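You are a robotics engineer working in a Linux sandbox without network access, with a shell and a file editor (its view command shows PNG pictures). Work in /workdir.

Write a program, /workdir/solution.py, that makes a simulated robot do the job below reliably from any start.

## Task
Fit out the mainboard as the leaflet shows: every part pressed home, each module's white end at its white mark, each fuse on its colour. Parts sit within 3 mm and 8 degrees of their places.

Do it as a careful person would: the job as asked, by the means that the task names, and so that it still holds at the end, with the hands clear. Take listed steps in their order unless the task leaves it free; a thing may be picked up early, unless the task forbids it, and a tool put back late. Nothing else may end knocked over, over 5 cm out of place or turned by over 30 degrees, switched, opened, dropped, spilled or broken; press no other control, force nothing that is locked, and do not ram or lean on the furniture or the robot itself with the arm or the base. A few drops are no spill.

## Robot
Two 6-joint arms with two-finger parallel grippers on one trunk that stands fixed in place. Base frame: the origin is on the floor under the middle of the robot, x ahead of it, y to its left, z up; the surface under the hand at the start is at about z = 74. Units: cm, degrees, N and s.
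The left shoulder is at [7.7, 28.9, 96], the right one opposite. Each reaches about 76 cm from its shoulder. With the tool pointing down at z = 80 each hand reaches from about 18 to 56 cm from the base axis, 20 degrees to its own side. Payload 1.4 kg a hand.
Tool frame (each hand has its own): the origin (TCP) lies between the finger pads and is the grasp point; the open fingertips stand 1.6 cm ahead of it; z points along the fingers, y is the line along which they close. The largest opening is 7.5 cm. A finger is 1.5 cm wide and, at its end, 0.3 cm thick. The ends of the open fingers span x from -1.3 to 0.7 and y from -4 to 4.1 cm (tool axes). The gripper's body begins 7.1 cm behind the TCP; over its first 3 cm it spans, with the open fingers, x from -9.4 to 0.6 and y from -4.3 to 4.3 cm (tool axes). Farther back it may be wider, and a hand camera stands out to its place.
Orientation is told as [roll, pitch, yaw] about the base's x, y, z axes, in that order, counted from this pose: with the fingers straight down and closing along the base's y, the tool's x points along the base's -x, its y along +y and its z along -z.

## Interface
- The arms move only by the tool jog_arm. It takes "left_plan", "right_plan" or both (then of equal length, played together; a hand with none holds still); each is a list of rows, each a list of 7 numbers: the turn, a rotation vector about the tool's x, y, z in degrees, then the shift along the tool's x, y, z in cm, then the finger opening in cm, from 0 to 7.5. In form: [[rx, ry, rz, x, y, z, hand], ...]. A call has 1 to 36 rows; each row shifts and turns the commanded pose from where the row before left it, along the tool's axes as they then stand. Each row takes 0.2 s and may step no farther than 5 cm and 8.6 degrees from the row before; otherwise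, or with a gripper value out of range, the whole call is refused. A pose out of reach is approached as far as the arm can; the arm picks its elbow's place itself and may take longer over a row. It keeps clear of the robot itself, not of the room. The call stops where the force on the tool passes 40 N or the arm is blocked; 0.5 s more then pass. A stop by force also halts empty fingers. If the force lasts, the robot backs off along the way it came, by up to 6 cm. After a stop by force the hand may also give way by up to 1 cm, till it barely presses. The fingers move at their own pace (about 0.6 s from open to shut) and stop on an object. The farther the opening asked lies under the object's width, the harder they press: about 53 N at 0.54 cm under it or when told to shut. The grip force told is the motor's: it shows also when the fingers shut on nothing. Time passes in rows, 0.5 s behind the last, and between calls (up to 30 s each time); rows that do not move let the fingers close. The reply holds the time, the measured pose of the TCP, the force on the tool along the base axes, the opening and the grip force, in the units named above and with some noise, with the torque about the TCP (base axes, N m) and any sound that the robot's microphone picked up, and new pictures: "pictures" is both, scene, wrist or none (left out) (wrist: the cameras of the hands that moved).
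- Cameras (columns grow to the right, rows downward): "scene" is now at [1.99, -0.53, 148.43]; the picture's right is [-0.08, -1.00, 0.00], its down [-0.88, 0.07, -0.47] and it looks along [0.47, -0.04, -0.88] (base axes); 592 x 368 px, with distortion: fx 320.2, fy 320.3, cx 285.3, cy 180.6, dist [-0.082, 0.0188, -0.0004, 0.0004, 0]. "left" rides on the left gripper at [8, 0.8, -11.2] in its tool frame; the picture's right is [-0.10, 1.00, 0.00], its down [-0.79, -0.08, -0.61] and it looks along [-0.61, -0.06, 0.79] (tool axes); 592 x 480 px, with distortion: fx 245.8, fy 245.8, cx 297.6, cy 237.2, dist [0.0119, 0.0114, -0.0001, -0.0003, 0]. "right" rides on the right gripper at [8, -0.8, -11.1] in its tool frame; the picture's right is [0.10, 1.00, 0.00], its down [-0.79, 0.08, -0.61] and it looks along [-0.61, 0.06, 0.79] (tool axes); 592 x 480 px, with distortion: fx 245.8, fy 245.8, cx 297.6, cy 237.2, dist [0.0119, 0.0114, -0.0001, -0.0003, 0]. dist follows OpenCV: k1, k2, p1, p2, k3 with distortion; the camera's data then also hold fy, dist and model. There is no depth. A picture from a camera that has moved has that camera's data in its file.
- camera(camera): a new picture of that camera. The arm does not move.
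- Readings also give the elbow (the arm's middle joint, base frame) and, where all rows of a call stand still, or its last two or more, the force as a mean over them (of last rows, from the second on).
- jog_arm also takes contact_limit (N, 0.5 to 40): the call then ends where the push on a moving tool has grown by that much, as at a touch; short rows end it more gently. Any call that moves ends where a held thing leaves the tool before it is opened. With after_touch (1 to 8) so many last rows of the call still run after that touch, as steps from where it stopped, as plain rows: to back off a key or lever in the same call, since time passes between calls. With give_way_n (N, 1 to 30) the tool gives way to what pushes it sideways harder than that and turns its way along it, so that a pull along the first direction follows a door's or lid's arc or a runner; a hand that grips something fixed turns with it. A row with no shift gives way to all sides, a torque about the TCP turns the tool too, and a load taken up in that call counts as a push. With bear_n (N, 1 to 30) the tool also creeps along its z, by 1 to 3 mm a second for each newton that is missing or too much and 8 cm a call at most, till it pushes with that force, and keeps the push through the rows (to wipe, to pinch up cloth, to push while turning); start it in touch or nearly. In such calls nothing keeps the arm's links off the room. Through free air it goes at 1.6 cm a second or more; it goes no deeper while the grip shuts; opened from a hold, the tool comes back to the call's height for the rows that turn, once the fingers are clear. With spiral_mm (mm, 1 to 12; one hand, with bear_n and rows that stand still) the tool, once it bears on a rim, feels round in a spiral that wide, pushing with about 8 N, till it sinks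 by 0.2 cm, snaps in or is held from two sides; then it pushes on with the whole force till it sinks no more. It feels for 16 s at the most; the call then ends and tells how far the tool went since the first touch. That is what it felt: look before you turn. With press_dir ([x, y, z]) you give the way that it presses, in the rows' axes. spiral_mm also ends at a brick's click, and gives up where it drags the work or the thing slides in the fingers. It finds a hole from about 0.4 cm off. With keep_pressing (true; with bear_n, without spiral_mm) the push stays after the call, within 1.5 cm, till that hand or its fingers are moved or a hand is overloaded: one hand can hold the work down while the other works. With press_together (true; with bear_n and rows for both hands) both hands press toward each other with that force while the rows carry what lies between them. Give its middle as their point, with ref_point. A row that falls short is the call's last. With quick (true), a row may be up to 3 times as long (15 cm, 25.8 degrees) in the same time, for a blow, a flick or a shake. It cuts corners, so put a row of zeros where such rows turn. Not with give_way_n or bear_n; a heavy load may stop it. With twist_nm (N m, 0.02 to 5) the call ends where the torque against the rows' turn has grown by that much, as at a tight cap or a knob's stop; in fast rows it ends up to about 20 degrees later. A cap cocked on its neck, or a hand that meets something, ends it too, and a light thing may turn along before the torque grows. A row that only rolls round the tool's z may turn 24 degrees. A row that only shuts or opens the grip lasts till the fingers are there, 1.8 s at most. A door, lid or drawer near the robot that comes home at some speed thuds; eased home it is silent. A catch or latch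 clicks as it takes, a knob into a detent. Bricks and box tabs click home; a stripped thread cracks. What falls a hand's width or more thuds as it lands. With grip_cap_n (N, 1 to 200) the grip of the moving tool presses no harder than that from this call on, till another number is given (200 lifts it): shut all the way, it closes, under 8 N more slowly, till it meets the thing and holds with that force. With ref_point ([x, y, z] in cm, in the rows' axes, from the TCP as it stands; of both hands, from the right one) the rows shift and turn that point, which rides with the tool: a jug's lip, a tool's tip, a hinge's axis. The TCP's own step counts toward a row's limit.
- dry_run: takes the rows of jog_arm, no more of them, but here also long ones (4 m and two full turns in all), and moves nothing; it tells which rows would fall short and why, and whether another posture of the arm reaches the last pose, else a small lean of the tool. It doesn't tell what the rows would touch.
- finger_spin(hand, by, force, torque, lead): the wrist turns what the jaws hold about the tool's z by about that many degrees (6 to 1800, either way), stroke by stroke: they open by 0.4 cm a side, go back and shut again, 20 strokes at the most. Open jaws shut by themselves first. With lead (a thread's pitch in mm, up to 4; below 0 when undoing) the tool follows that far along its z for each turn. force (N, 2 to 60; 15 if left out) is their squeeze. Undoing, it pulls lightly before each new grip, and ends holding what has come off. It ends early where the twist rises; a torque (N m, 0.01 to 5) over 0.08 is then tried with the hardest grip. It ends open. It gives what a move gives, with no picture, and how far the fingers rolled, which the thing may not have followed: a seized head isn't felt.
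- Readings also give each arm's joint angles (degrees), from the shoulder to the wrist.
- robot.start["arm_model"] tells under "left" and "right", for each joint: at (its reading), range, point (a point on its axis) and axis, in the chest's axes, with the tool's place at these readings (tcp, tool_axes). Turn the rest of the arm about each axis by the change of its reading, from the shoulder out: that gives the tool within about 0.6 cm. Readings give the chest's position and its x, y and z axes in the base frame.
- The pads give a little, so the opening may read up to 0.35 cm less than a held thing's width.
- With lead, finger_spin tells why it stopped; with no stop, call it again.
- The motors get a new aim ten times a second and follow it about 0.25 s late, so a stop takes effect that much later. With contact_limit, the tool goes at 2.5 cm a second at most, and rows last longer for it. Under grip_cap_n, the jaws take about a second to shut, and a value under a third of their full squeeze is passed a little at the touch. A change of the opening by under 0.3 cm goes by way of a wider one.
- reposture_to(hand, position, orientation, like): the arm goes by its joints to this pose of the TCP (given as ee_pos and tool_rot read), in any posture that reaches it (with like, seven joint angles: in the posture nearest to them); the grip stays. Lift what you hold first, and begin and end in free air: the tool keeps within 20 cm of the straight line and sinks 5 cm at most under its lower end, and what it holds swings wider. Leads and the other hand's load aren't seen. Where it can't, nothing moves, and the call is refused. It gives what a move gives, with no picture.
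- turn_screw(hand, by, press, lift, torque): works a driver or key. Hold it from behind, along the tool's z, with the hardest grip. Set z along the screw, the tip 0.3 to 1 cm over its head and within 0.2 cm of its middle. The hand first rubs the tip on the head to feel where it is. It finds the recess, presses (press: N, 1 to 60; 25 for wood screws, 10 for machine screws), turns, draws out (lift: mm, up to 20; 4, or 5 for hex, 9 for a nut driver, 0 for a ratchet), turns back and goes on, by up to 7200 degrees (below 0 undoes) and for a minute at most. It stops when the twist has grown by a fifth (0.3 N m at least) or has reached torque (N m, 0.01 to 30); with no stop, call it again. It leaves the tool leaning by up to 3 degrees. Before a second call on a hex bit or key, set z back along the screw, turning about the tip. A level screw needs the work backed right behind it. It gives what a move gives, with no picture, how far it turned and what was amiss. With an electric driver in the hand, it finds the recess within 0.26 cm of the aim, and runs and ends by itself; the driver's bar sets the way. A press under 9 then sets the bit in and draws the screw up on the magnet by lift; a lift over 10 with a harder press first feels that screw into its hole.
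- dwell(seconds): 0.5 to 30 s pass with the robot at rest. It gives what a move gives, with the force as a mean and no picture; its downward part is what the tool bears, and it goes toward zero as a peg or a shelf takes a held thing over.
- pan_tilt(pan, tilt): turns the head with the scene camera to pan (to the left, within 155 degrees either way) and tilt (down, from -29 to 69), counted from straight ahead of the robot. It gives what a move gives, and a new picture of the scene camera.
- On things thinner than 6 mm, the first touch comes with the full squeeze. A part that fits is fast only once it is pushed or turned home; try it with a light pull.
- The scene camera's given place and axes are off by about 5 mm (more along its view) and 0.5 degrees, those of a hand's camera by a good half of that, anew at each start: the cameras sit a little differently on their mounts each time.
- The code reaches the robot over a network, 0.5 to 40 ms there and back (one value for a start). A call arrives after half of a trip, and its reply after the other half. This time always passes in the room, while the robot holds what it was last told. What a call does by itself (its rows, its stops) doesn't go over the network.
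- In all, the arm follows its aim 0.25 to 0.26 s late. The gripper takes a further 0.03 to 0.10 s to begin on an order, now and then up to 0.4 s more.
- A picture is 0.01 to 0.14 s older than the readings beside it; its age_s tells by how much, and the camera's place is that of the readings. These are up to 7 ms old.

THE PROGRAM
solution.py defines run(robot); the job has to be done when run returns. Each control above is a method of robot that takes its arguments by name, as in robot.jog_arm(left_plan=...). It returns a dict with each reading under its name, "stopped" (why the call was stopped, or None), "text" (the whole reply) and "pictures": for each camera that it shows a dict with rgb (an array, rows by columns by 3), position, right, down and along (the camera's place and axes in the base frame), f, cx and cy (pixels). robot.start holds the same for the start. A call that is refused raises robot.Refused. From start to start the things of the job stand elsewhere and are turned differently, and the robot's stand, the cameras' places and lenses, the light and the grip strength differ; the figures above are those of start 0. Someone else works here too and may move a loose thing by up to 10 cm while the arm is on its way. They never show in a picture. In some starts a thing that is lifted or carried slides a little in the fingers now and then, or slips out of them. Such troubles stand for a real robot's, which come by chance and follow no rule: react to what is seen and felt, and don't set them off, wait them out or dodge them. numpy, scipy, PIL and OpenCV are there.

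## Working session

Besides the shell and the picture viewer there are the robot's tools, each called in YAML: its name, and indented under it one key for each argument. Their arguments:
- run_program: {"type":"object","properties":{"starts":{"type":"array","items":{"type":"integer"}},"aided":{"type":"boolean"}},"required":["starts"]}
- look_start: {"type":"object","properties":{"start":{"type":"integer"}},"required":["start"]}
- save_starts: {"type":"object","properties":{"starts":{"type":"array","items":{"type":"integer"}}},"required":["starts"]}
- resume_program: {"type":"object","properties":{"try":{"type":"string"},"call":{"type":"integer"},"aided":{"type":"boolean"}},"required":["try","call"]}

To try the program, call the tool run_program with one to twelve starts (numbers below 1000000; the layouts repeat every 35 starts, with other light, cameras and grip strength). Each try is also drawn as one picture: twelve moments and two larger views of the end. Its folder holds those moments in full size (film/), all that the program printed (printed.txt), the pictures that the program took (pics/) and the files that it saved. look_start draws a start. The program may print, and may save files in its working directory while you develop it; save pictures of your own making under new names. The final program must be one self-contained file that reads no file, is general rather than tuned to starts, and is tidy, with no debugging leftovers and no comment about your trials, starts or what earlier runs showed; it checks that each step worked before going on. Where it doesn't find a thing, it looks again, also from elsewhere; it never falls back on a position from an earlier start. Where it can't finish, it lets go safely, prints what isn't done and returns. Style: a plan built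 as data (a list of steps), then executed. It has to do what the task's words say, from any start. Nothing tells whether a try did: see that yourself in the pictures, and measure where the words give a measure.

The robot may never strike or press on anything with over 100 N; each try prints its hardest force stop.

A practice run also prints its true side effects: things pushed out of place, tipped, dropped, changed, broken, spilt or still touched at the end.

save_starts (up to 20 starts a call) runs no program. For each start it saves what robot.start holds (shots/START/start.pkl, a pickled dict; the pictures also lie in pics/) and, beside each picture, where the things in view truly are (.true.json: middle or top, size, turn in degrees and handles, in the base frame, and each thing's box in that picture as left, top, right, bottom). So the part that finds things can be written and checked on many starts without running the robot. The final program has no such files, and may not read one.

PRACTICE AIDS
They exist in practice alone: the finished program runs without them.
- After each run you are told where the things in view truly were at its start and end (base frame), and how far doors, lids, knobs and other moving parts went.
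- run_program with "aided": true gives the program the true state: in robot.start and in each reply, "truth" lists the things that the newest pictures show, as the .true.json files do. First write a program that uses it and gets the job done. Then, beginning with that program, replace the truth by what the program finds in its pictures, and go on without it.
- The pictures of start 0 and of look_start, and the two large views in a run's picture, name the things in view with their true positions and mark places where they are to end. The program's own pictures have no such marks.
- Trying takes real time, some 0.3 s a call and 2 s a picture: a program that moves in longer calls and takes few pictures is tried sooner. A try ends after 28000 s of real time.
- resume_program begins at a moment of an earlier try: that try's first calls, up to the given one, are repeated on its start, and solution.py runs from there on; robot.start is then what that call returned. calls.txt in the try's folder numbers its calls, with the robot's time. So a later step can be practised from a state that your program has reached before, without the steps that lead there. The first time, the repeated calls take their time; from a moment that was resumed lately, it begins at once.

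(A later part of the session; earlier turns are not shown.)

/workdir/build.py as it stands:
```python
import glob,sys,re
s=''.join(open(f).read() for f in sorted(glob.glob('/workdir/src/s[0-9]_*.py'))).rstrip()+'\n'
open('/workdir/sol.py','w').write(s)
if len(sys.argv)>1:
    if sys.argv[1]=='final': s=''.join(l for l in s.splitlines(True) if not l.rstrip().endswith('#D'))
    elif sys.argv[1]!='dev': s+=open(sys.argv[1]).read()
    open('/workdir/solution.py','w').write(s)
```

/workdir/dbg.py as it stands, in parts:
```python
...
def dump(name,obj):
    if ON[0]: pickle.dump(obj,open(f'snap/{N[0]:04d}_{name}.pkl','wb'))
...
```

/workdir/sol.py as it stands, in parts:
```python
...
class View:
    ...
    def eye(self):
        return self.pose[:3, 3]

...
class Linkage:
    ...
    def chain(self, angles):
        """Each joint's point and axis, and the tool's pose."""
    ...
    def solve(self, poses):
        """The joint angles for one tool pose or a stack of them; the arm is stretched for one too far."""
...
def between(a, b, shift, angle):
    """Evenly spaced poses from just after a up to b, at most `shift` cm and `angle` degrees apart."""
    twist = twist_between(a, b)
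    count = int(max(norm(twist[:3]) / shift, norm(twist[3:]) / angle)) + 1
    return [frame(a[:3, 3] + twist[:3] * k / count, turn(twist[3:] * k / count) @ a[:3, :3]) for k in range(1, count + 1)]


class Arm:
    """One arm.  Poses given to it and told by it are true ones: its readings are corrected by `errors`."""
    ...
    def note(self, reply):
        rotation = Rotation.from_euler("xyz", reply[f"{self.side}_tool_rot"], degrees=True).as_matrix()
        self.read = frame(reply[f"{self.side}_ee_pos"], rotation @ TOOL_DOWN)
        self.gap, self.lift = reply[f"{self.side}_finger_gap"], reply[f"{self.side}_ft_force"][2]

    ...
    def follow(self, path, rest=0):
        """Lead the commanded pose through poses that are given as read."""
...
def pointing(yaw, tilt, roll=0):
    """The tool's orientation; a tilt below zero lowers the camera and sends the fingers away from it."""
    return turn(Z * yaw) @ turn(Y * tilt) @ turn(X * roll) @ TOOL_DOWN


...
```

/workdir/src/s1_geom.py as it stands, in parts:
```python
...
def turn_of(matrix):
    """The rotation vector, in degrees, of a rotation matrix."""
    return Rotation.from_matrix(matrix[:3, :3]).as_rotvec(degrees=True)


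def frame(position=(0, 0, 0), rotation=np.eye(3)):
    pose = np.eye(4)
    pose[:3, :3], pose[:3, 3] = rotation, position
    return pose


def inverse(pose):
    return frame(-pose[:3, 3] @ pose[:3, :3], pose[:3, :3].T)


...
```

```bash
cd /workdir; cut -c1-200 runs/015_start0/log.txt | head -70
```

```text
1 r 16 [-14.62 -31.01 -43.76 -39.91  18.28  29.8 ] g6.00 {} -> [61.03, -4.88, 82.29] [-2.3, -32.7, 49.8] F [-8.5, -3.3, -0.9] g 5.99 0.1 None t 107.0 1.4s []
2 camera {'camera': 'right'} t None 1.0s
3 r 4 [ 0.36 -1.56  1.19  1.27  0.19  3.38] g4.40 {} -> [61.81, -4.12, 79.51] [-2.2, -34.6, 48.8] F [-0.2, 0.1, 0.9] g 4.39 0.1 None t 108.4 0.6s []
4 r 1 [-0.12  0.18  0.32  0.67  0.19  0.35] g4.40 {} -> [61.06, -4.45, 77.54] [-1.0, -33.6, 47.7] F [9.5, 3.9, -0.6] g 4.39 0.0 None t 109.2 0.5s []
5 r 6 [-1.81  6.77  1.16  4.98  1.09  2.87] g4.40 {} -> [61.13, -4.31, 76.7] [-1.3, -33.4, 48.2] F [-3.5, -1.6, 4.7] g 4.39 0.1 None t 110.9 0.7s []
6 r 3 [ 1.84 -6.57 -1.59 -4.54 -0.95 -2.32] g4.40 {} -> [61.46, -4.01, 77.43] [-2.0, -34.0, 48.7] F [12.3, 4.9, -2.2] g 4.39 0.1 None t 112.1 0.5s []
7 camera {'camera': 'right'} t None 0.7s
8 r 1 [ 0.21  0.52 -1.06 -0.18 -0.16 -1.23] g4.40 {} -> [61.2, -4.45, 78.36] [-2.6, -33.6, 49.9] F [6.1, 2.6, -1.2] g 4.39 0.0 None t 112.9 0.3s []
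9 r 1 [-0.16  0.77  0.35  0.68  0.03  0.18] g4.40 {} -> [60.76, -4.78, 77.96] [-2.0, -32.8, 49.4] F [-1.0, 0.1, -0.8] g 4.39 0.2 None t 113.7 0.3s []
10 r 1 [0. 0. 0. 0. 0. 0.] g0.00 {} -> [60.79, -4.72, 78.0] [-2.2, -32.8, 49.7] F [-0.2, -0.2, 0.4] g 1.83 52.7 None t 114.6 0.5s []
11 r 4 [ 0.04 -0.01 -0.25 -1.67 -0.06 -2.54] g0.00 {} -> [60.75, -4.64, 80.78] [-2.2, -32.7, 49.7] F [-6.6, -2.6, -1.3] g 1.83 53.3 None t 116.0 1.0s []
12 camera {'camera': 'right'} t None 0.6s
13 r 12 [-19.82  -1.06 -35.24   4.54  15.62  -4.04] g0.00 {} -> [44.22, -4.56, 81.04] [-4.0, -31.3, 90.6] F [2.2, 0.3, 0.1] g 1.83 53.1 None t 119.1 1.8s []
14 camera {'camera': 'right'} t None 0.8s
15 r 2 [ 0.19 -2.01 -1.22  0.6   0.57  1.16] g0.00 {} -> [43.56, -4.57, 79.74] [-5.2, -33.3, 92.4] F [-4.8, -1.7, 0.3] g 1.83 53.6 None t 120.2 0.6s []
16 r 1 [-0.05 -0.04  0.14 -0.04 -0.09  0.02] g0.00 {} -> [43.55, -4.46, 79.78] [-5.3, -33.3, 92.5] F [-1.0, -0.3, 0.0] g 1.83 52.9 None t 120.9 0.4s []
17 r 1 [-0.1  -0.04  0.23  0.07 -0.1  -0.  ] g0.00 {} -> [43.74, -4.4, 80.04] [-5.4, -33.6, 92.6] F [-1.5, -0.5, -0.1] g 1.83 53.4 None t 121.6 0.6s []
18 camera {'camera': 'right'} t None 0.7s
19 r 1 [0.4  0.72 0.42 0.32 0.04 0.18] g0.00 {} -> [43.85, -4.46, 79.98] [-5.6, -33.3, 92.3] F [-1.3, -0.3, 0.7] g 1.83 53.0 None t 122.5 0.5s []
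20 r 1 [0.03 0.26 0.25 0.3  0.19 0.1 ] g0.00 {} -> [43.7, -4.53, 79.67] [-5.3, -33.2, 92.0] F [-6.9, -2.0, 0.7] g 1.83 52.7 None t 123.3 0.5s []
21 r 1 [ 0.17  0.14  0.01  0.08  0.02 -0.11] g0.00 {} -> [43.76, -4.62, 79.7] [-5.4, -33.2, 91.9] F [-0.2, 0.2, 0.3] g 1.83 52.4 None t 124.0 0.4s []
22 camera {'camera': 'right'} t None 0.6s
23 r 6 [-6.66  7.87  4.41  5.18  4.15  2.64] g0.00 {} -> [43.24, -5.03, 78.63] [-4.5, -32.0, 91.1] F [-0.2, -0.2, 12.0] g 1.83 53.5 None t 125.9 1.1s []
24 camera {'camera': 'right'} t None 0.7s
25 r 4 [-4.61  5.55  3.15  3.46  2.77  1.96] g0.00 {} -> [42.79, -5.14, 78.15] [-3.6, -31.9, 90.7] F [-0.5, -0.2, 23.0] g 1.83 52.4 None t 127.4 0.9s []
26 camera {'camera': 'right'} t None 0.8s
27 r 5 [ 11.58 -14.13  -7.67  -8.08  -6.43  -4.24] g0.00 {} -> [43.88, -4.82, 79.1] [-6.2, -33.7, 91.7] F [-4.4, -0.8, 1.0] g 1.83 53.1 None t 129.1 1.0s []
28 r 1 [0. 0. 0. 0. 0. 0.] g2.63 {} -> [43.62, -4.95, 78.81] [-5.9, -33.7, 91.7] F [0.7, -0.9, 1.1] g 2.63 0.1 None t 130.1 0.5s []
29 r 3 [ 0.    0.    0.   -1.44 -0.19 -2.18] g2.63 {} -> [43.66, -4.93, 80.97] [-5.4, -33.5, 91.4] F [-1.0, -0.3, -0.3] g 2.63 0.0 None t 131.2 0.5s []
30 camera {'camera': 'right'} t None 0.6s
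31 r 13 [22.96 26.53 84.28 -0.29  0.55  0.81] g0.00 {} -> [43.46, -3.82, 80.79] [1.9, -4.1, 2.4] F [-3.3, -1.8, 2.2] g 0.01 38.4 None t 134.6 1.1s []
32 camera {'camera': 'right'} t None 0.8s
33 r 2 [ 0.52  0.44  0.19 -0.08 -0.2   1.16] g0.00 {} -> [43.47, -4.09, 79.73] [1.2, -3.1, 2.2] F [-7.8, -4.3, 0.8] g 0.01 38.1 None t 135.7 0.4s []
34 r 1 [-0.23 -0.54 -0.05 -0.18  0.07  0.13] g0.00 {} -> [43.71, -3.99, 79.36] [1.4, -3.6, 2.2] F [-1.4, -0.4, 0.6] g 0.01 38.7 None t 136.4 0.3s []
35 r 1 [-0.03 -0.04 -0.04  0.04 -0.01 -0.26] g0.00 {} -> [43.67, -4.05, 79.42] [1.3, -3.5, 2.2] F [1.8, 0.9, -0.1] g 0.01 38.2 None t 137.1 0.3s []
36 r 7 [ 6.25  6.44 -0.43  3.33 -2.43  7.64] g0.00 {} -> [43.34, -4.19, 78.14] [0.6, -3.0, 2.4] F [1.2, -0.8, 21.4] g 0.01 38.4 None t 139.1 0.9s []
37 camera {'camera': 'right'} t None 0.7s
38 r 4 [-6.38 -6.57  0.39 -3.05  2.23 -7.12] g0.00 {} -> [43.42, -4.19, 78.8] [1.1, -3.2, 2.2] F [-5.7, -4.8, -0.4] g 0.01 38.1 None t 140.5 0.8s []
39 r 2 [ 0.   -0.   -0.   -0.1   0.04 -2.  ] g4.50 {} -> [43.31, -4.11, 80.33] [1.1, -3.3, 2.4] F [-5.2, -4.0, -0.9] g 4.46 0.0 None t 141.5 0.4s []
40 camera {'camera': 'right'} t None 0.6s
41 r 16 [  2.96  -0.21   0.09  16.68 -32.97 -19.08] g4.50 {} -> [26.86, -38.02, 98.37] [-1.8, -4.2, 2.1] F [1.4, -0.1, 0.5] g 4.46 0.1 None t 145.6 1.3s []
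42 l 30 [  8.13  -0.45 121.   -34.78  14.09  20.95] g7.50 {} -> [51.97, 13.79, 81.79] [-1.4, -10.2, -118.8] F [-1.8, 0.5, -0.5] g 7.5 0.1 None t 152.2 2.3s []
43 camera {'camera': 'left'} t None 1.3s
44 l 5 [-0.67  1.27  1.98  0.88  0.14  4.76] g6.00 {} -> [52.12, 13.62, 77.09] [0.0, -9.3, -120.8] F [7.6, -3.5, -0.7] g 6.0 0.1 None t 154.0 0.6s []
45 l 1 [ 0.54  0.18 -0.02  0.28 -0.16  0.07] g6.00 {} -> [52.02, 13.85, 76.8] [-0.6, -9.5, -120.7] F [-11.0, 3.5, 1.7] g 6.0 0.1 None t 154.9 0.5s []
46 l 9 [ 3.24 -0.7  -0.46  0.38 -1.4   4.1 ] g6.00 {} -> [52.11, 14.01, 75.27] [-0.9, -8.5, -121.0] F [0.7, -1.0, 7.3] g 5.99 0.1 None t 157.3 0.8s []
47 l 2 [-2.89  1.71  0.72  0.03  1.34 -2.66] g6.00 {} -> [52.12, 13.94, 75.35] [-1.0, -8.0, -121.2] F [-8.4, 3.7, 1.0] g 6.0 0.1 None t 158.2 0.4s []
48 camera {'camera': 'left'} t None 0.8s
49 l 1 [-0.47 -0.22 -0.34 -0.01  0.03 -0.59] g6.00 {} -> [52.14, 14.09, 75.47] [-1.0, -8.2, -121.0] F [2.2, -0.2, -1.1] g 6.0 0.0 None t 159.1 0.4s []
50 l 1 [-0.57 -0.52 -0.34 -0.06  0.04 -0.38] g6.00 {} -> [52.27, 13.98, 75.85] [-0.6, -8.6, -120.9] F [0.5, 0.2, -0.3] g 6.0 0.1 None t 159.8 0.3s []
51 l 1 [0. 0. 0. 0. 0. 0.] g0.00 {} -> [52.24, 14.1, 75.89] [-0.4, -8.6, -120.6] F [2.6, -0.3, -1.0] g 4.35 52.7 None t 161.3 0.9s []
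52 l 4 [-0.25 -0.   -0.3  -0.37 -0.12 -3.02] g0.00 {} -> [52.12, 14.19, 78.55] [-0.8, -8.6, -120.5] F [-1.1, 0.9, -1.3] g 4.35 52.9 None t 162.6 0.9s []
53 camera {'camera': 'left'} t None 0.8s
54 l 12 [ -1.66  -0.42 -32.99 -15.97  -3.9    1.13] g0.00 {} -> [43.93, -0.51, 80.69] [-3.0, -8.6, -87.0] F [-7.2, 5.5, 0.6] g 4.35 52.7 None t 165.8 2.3s []
55 camera {'camera': 'left'} t None 0.7s
56 l 3 [1.52 0.92 0.73 0.36 0.09 2.14] g0.00 {} -> [43.82, -0.34, 78.7] [-4.3, -7.5, -87.4] F [-2.6, 1.9, 0.5] g 4.35 52.7 None t 167.1 1.0s []
57 l 1 [ 0.29 -0.25  0.36 -0.03  0.1   0.13] g0.00 {} -> [43.97, -0.41, 78.51] [-4.5, -7.5, -87.7] F [-2.2, 2.3, -0.1] g 4.35 53.0 None t 167.9 0.6s []
58 l 1 [ 0.05 -0.28  0.06  0.02 -0.06 -0.05] g0.00 {} -> [43.94, -0.43, 78.38] [-4.8, -7.8, -88.0] F [0.7, -0.7, -1.3] g 4.35 53.0 None t 168.6 0.6s []
59 camera {'camera': 'left'} t None 0.7s
60 l 6 [ 4.23  2.64 -0.79  2.06 -0.96  4.62] g0.00 {} -> [43.94, -0.2, 77.85] [-5.0, -7.6, -88.1] F [-1.2, -1.1, 11.2] g 4.35 52.9 None t 170.6 1.4s []
61 camera {'camera': 'left'} t None 0.8s
62 l 4 [-4.   -2.8   0.66 -1.91  0.9  -5.1 ] g0.00 {} -> [43.98, -0.26, 78.12] [-5.7, -7.6, -87.8] F [-6.3, 5.4, -2.3] g 4.35 53.1 None t 172.1 1.2s []
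63 l 1 [-0.64 -0.35  0.11 -0.12  0.01 -0.41] g0.00 {} -> [44.02, -0.35, 78.23] [-5.3, -8.1, -87.9] F [10.0, -8.9, -2.9] g 4.35 52.6 None t 172.8 0.9s []
64 l 1 [-0.25  0.14 -0.04 -0.02 -0.02 -0.31] g0.00 {} -> [44.05, -0.25, 78.18] [-5.2, -7.9, -87.8] F [2.9, -3.3, -3.0] g 4.35 52.7 None t 173.6 0.6s []
65 l 1 [-0.14 -0.05  0.08 -0.12 -0.05 -0.34] g0.00 {} -> [43.92, -0.35, 78.23] [-5.2, -8.0, -87.9] F [8.3, -6.9, -5.4] g 4.35 53.0 None t 174.3 0.6s []
66 camera {'camera': 'left'} t None 0.7s
67 l 1 [ 0.15  0.03  0.19 -0.22 -0.08 -0.41] g0.00 {} -> [43.89, -0.37, 78.71] [-5.4, -7.7, -88.1] F [-6.7, 5.7, -1.6] g 4.35 53.0 None t 175.3 0.8s []
68 l 1 [ 0.   -0.33 -0.01 -0.02  0.08  0.03] g0.00 {} -> [44.17, -0.51, 79.99] [-4.5, -8.7, -88.0] F [5.5, -3.5, -0.4] g 4.35 52.9 None t 176.1 0.6s []
69 l 2 [ 0.92  0.68  0.    0.32 -0.1   1.29] g0.00 {} -> [43.88, -0.45, 79.01] [-5.0, -8.1, -88.2] F [-0.6, 0.9, 2.5] g 4.35 52.9 None t 177.0 0.7s []
70 camera {'camera': 'left'} t None 0.7s
```

```bash
cd /workdir; cat > x1.py <<'EOF'

import pickle
def run(robot):
    arm=Arm(robot,'right'); L=arm.linkage; log=[]
    def fk(q): return L.chain(q)[2]
    def go(tag,qs,rest=0,**k):
        path=[fk(q) for q in qs]
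        steps=[inverse(a)@b for a,b in zip([arm.aim,*path],path)]+[np.eye(4)]*rest
        rows=[[*map(float,turn_of(s)),*map(float,s[:3,3]),3.0] for s in steps]
        r=robot.jog_arm(right_plan=rows,pictures='none',**k); arm.note(r); arm.aim=[arm.aim,*path][-1]
        log.append((tag,L.solve(arm.aim),L.solve(arm.read),np.array(r['right_ft_force']),np.array(r['right_moment']),r['time'],r['stopped'],arm.aim,arm.read))
    start=frame((46,-8,84),pointing(0,-15))
    arm.follow(between(arm.aim,start,3,6),2)
    q=L.solve(start); s=np.array([1,1,1,3,3,3.])
    go('init',[q])
    for d in (1,-1,1):
        for i in range(16):
            q=q+d*0.12*s; go(f'stair{d}',[q])
    for i in range(3): go('rest',[],rest=3)
    rng=np.random.default_rng(0)
    for i in range(25):
        q=L.solve(start)+rng.normal(0,.6,6)*s*[1,1,1,.6,.6,.6]; go('rand',[q]); 
        if i%3==0: go('rest',[],rest=2)
    q0=L.solve(start)
    for n in (1,2,4,8):
      for i in range(4):
        d=rng.choice([-1,1],6)*s*[1,1,1,.6,.6,.6]*1.5
        cur=L.solve(arm.aim); go('away',[cur+(q0+d-cur)*k/2 for k in (1,2)])
        go(f'ramp{n}',[q0+d*(1-(k+1)/n) for k in range(n)])
    for i in range(6):
        d=rng.choice([-1,1],6)*s*[1,1,1,.6,.6,.6]*1.5
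        cur=L.solve(arm.aim); go('away',[cur+(q0+d-cur)*k/2 for k in (1,2)])
        n=(8,16)[i%2]
        go(f'dither{n}',[q0+s*[1,1,1,.6,.6,.6]*(-1)**k*1.0*(1-(k+1)/n) for k in range(n)])
    pickle.dump((log,L.solve(start)),open('log.pkl','wb'))
EOF
python3 build.py x1.py
```

```text
(no output)
```

run_program:
  starts: [0]

```text
start 0: the program crashed; ended at 43 s after 54 calls; force stops 0; side effects: none; picture: runs/016_start0/film.png
truly, at the start (base frame, cm): processor module middle [52.2, 13.4, 74.7], turned -124.0 degrees; screen module middle [61.5, -5.0, 74.7], turned -133.0 degrees; driver module middle [30.0, 5.6, 75.1], turned -116.0 degrees; driver module middle [32.9, -0.3, 75.1], turned 141.0 degrees; driver module middle [54.1, 5.0, 75.1], turned 29.0 degrees; driver module middle [40.1, 15.0, 75.1], turned 148.0 degrees; driver module middle [59.5, 5.5, 75.1], turned -15.0 degrees; blue relay middle [48.8, -29.7, 75.1], turned 111.0 degrees; blue relay middle [42.5, -31.6, 75.1], turned -102.0 degrees; red fuse middle [24.9, 2.3, 74.2], turned 3.0 degrees; blue fuse middle [35.6, -13.5, 74.2], turned -106.0 degrees; yellow fuse middle [27.3, -1.5, 74.2], turned -25.0 degrees; terminal plug middle [30.4, 9.5, 75.0], turned -19.0 degrees; terminal plug middle [27.1, -28.2, 75.0], turned -34.0 degrees; terminal plug middle [34.9, -18.4, 75.0], turned 13.0 degrees; terminal plug middle [60.0, -16.2, 75.0], turned 12.0 degrees
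truly, at the end (base frame, cm): processor module middle [52.2, 13.4, 74.7], turned -124.0 degrees; screen module middle [61.5, -5.0, 74.7], turned -133.0 degrees; driver module middle [30.0, 5.6, 75.1], turned -116.0 degrees; driver module middle [32.9, -0.3, 75.1], turned 141.0 degrees; driver module middle [54.1, 5.0, 75.1], turned 29.0 degrees; driver module middle [40.1, 15.0, 75.1], turned 148.0 degrees; driver module middle [59.5, 5.5, 75.1], turned -15.0 degrees; blue relay middle [48.8, -29.7, 75.1], turned 111.0 degrees; blue relay middle [42.5, -31.6, 75.1], turned -102.0 degrees; red fuse middle [24.9, 2.3, 74.2], turned 3.0 degrees; blue fuse middle [35.6, -13.5, 74.2], turned -106.0 degrees; yellow fuse middle [27.3, -1.5, 74.2], turned -25.0 degrees; terminal plug middle [30.4, 9.5, 75.0], turned -19.0 degrees; terminal plug middle [27.1, -28.2, 75.0], turned -34.0 degrees; terminal plug middle [34.9, -18.4, 75.0], turned 13.0 degrees; terminal plug middle [60.0, -16.2, 75.0], turned 12.0 degrees
Traceback (most recent call last):
  File "solution.py", line 1201, in run
    q=L.solve(start)+rng.normal(0,.6,6)*s*[1,1,1,.6,.6,.6]; go('rand',[q]);
                                                            ~~^^^^^^^^^^^^
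  File "solution.py", line 1189, in go
    r=robot.jog_arm(right_plan=rows,pictures='none',**k); arm.note(r); arm.aim=[arm.aim,*path][-1]
Refused: row 1 steps farther than a row can; nothing moved
```

```bash
cd /workdir; sed -i "s/pictures='none',\*\*k); arm.note/pictures='none',quick=bool(max(norm(np.array(rows)[:,:3]))>8.5),**k); arm.note/" x1.py; python3 build.py x1.py
```

```text
(no output)
```

run_program:
  starts: [0]
  aided: true

```text
start 0: the program ran to its end; ended at 130 s after 131 calls; force stops 0; side effects: none; picture: runs/017_start0/film.png
truly, at the start (base frame, cm): processor module middle [52.2, 13.4, 74.7], turned -124.0 degrees; screen module middle [61.5, -5.0, 74.7], turned -133.0 degrees; driver module middle [30.0, 5.6, 75.1], turned -116.0 degrees; driver module middle [32.9, -0.3, 75.1], turned 141.0 degrees; driver module middle [54.1, 5.0, 75.1], turned 29.0 degrees; driver module middle [40.1, 15.0, 75.1], turned 148.0 degrees; driver module middle [59.5, 5.5, 75.1], turned -15.0 degrees; blue relay middle [48.8, -29.7, 75.1], turned 111.0 degrees; blue relay middle [42.5, -31.6, 75.1], turned -102.0 degrees; red fuse middle [24.9, 2.3, 74.2], turned 3.0 degrees; blue fuse middle [35.6, -13.5, 74.2], turned -106.0 degrees; yellow fuse middle [27.3, -1.5, 74.2], turned -25.0 degrees; terminal plug middle [30.4, 9.5, 75.0], turned -19.0 degrees; terminal plug middle [27.1, -28.2, 75.0], turned -34.0 degrees; terminal plug middle [34.9, -18.4, 75.0], turned 13.0 degrees; terminal plug middle [60.0, -16.2, 75.0], turned 12.0 degrees
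truly, at the end (base frame, cm): processor module middle [52.2, 13.4, 74.7], turned -124.0 degrees; screen module middle [61.5, -5.0, 74.7], turned -133.0 degrees; driver module middle [30.0, 5.6, 75.1], turned -116.0 degrees; driver module middle [32.9, -0.3, 75.1], turned 141.0 degrees; driver module middle [54.1, 5.0, 75.1], turned 29.0 degrees; driver module middle [40.1, 15.0, 75.1], turned 148.0 degrees; driver module middle [59.5, 5.5, 75.1], turned -15.0 degrees; blue relay middle [48.8, -29.7, 75.1], turned 111.0 degrees; blue relay middle [42.5, -31.6, 75.1], turned -102.0 degrees; red fuse middle [24.9, 2.3, 74.2], turned 3.0 degrees; blue fuse middle [35.6, -13.5, 74.2], turned -106.0 degrees; yellow fuse middle [27.3, -1.5, 74.2], turned -25.0 degrees; terminal plug middle [30.4, 9.5, 75.0], turned -19.0 degrees; terminal plug middle [27.1, -28.2, 75.0], turned -34.0 degrees; terminal plug middle [34.9, -18.4, 75.0], turned 13.0 degrees; terminal plug middle [60.0, -16.2, 75.0], turned 12.0 degrees
```

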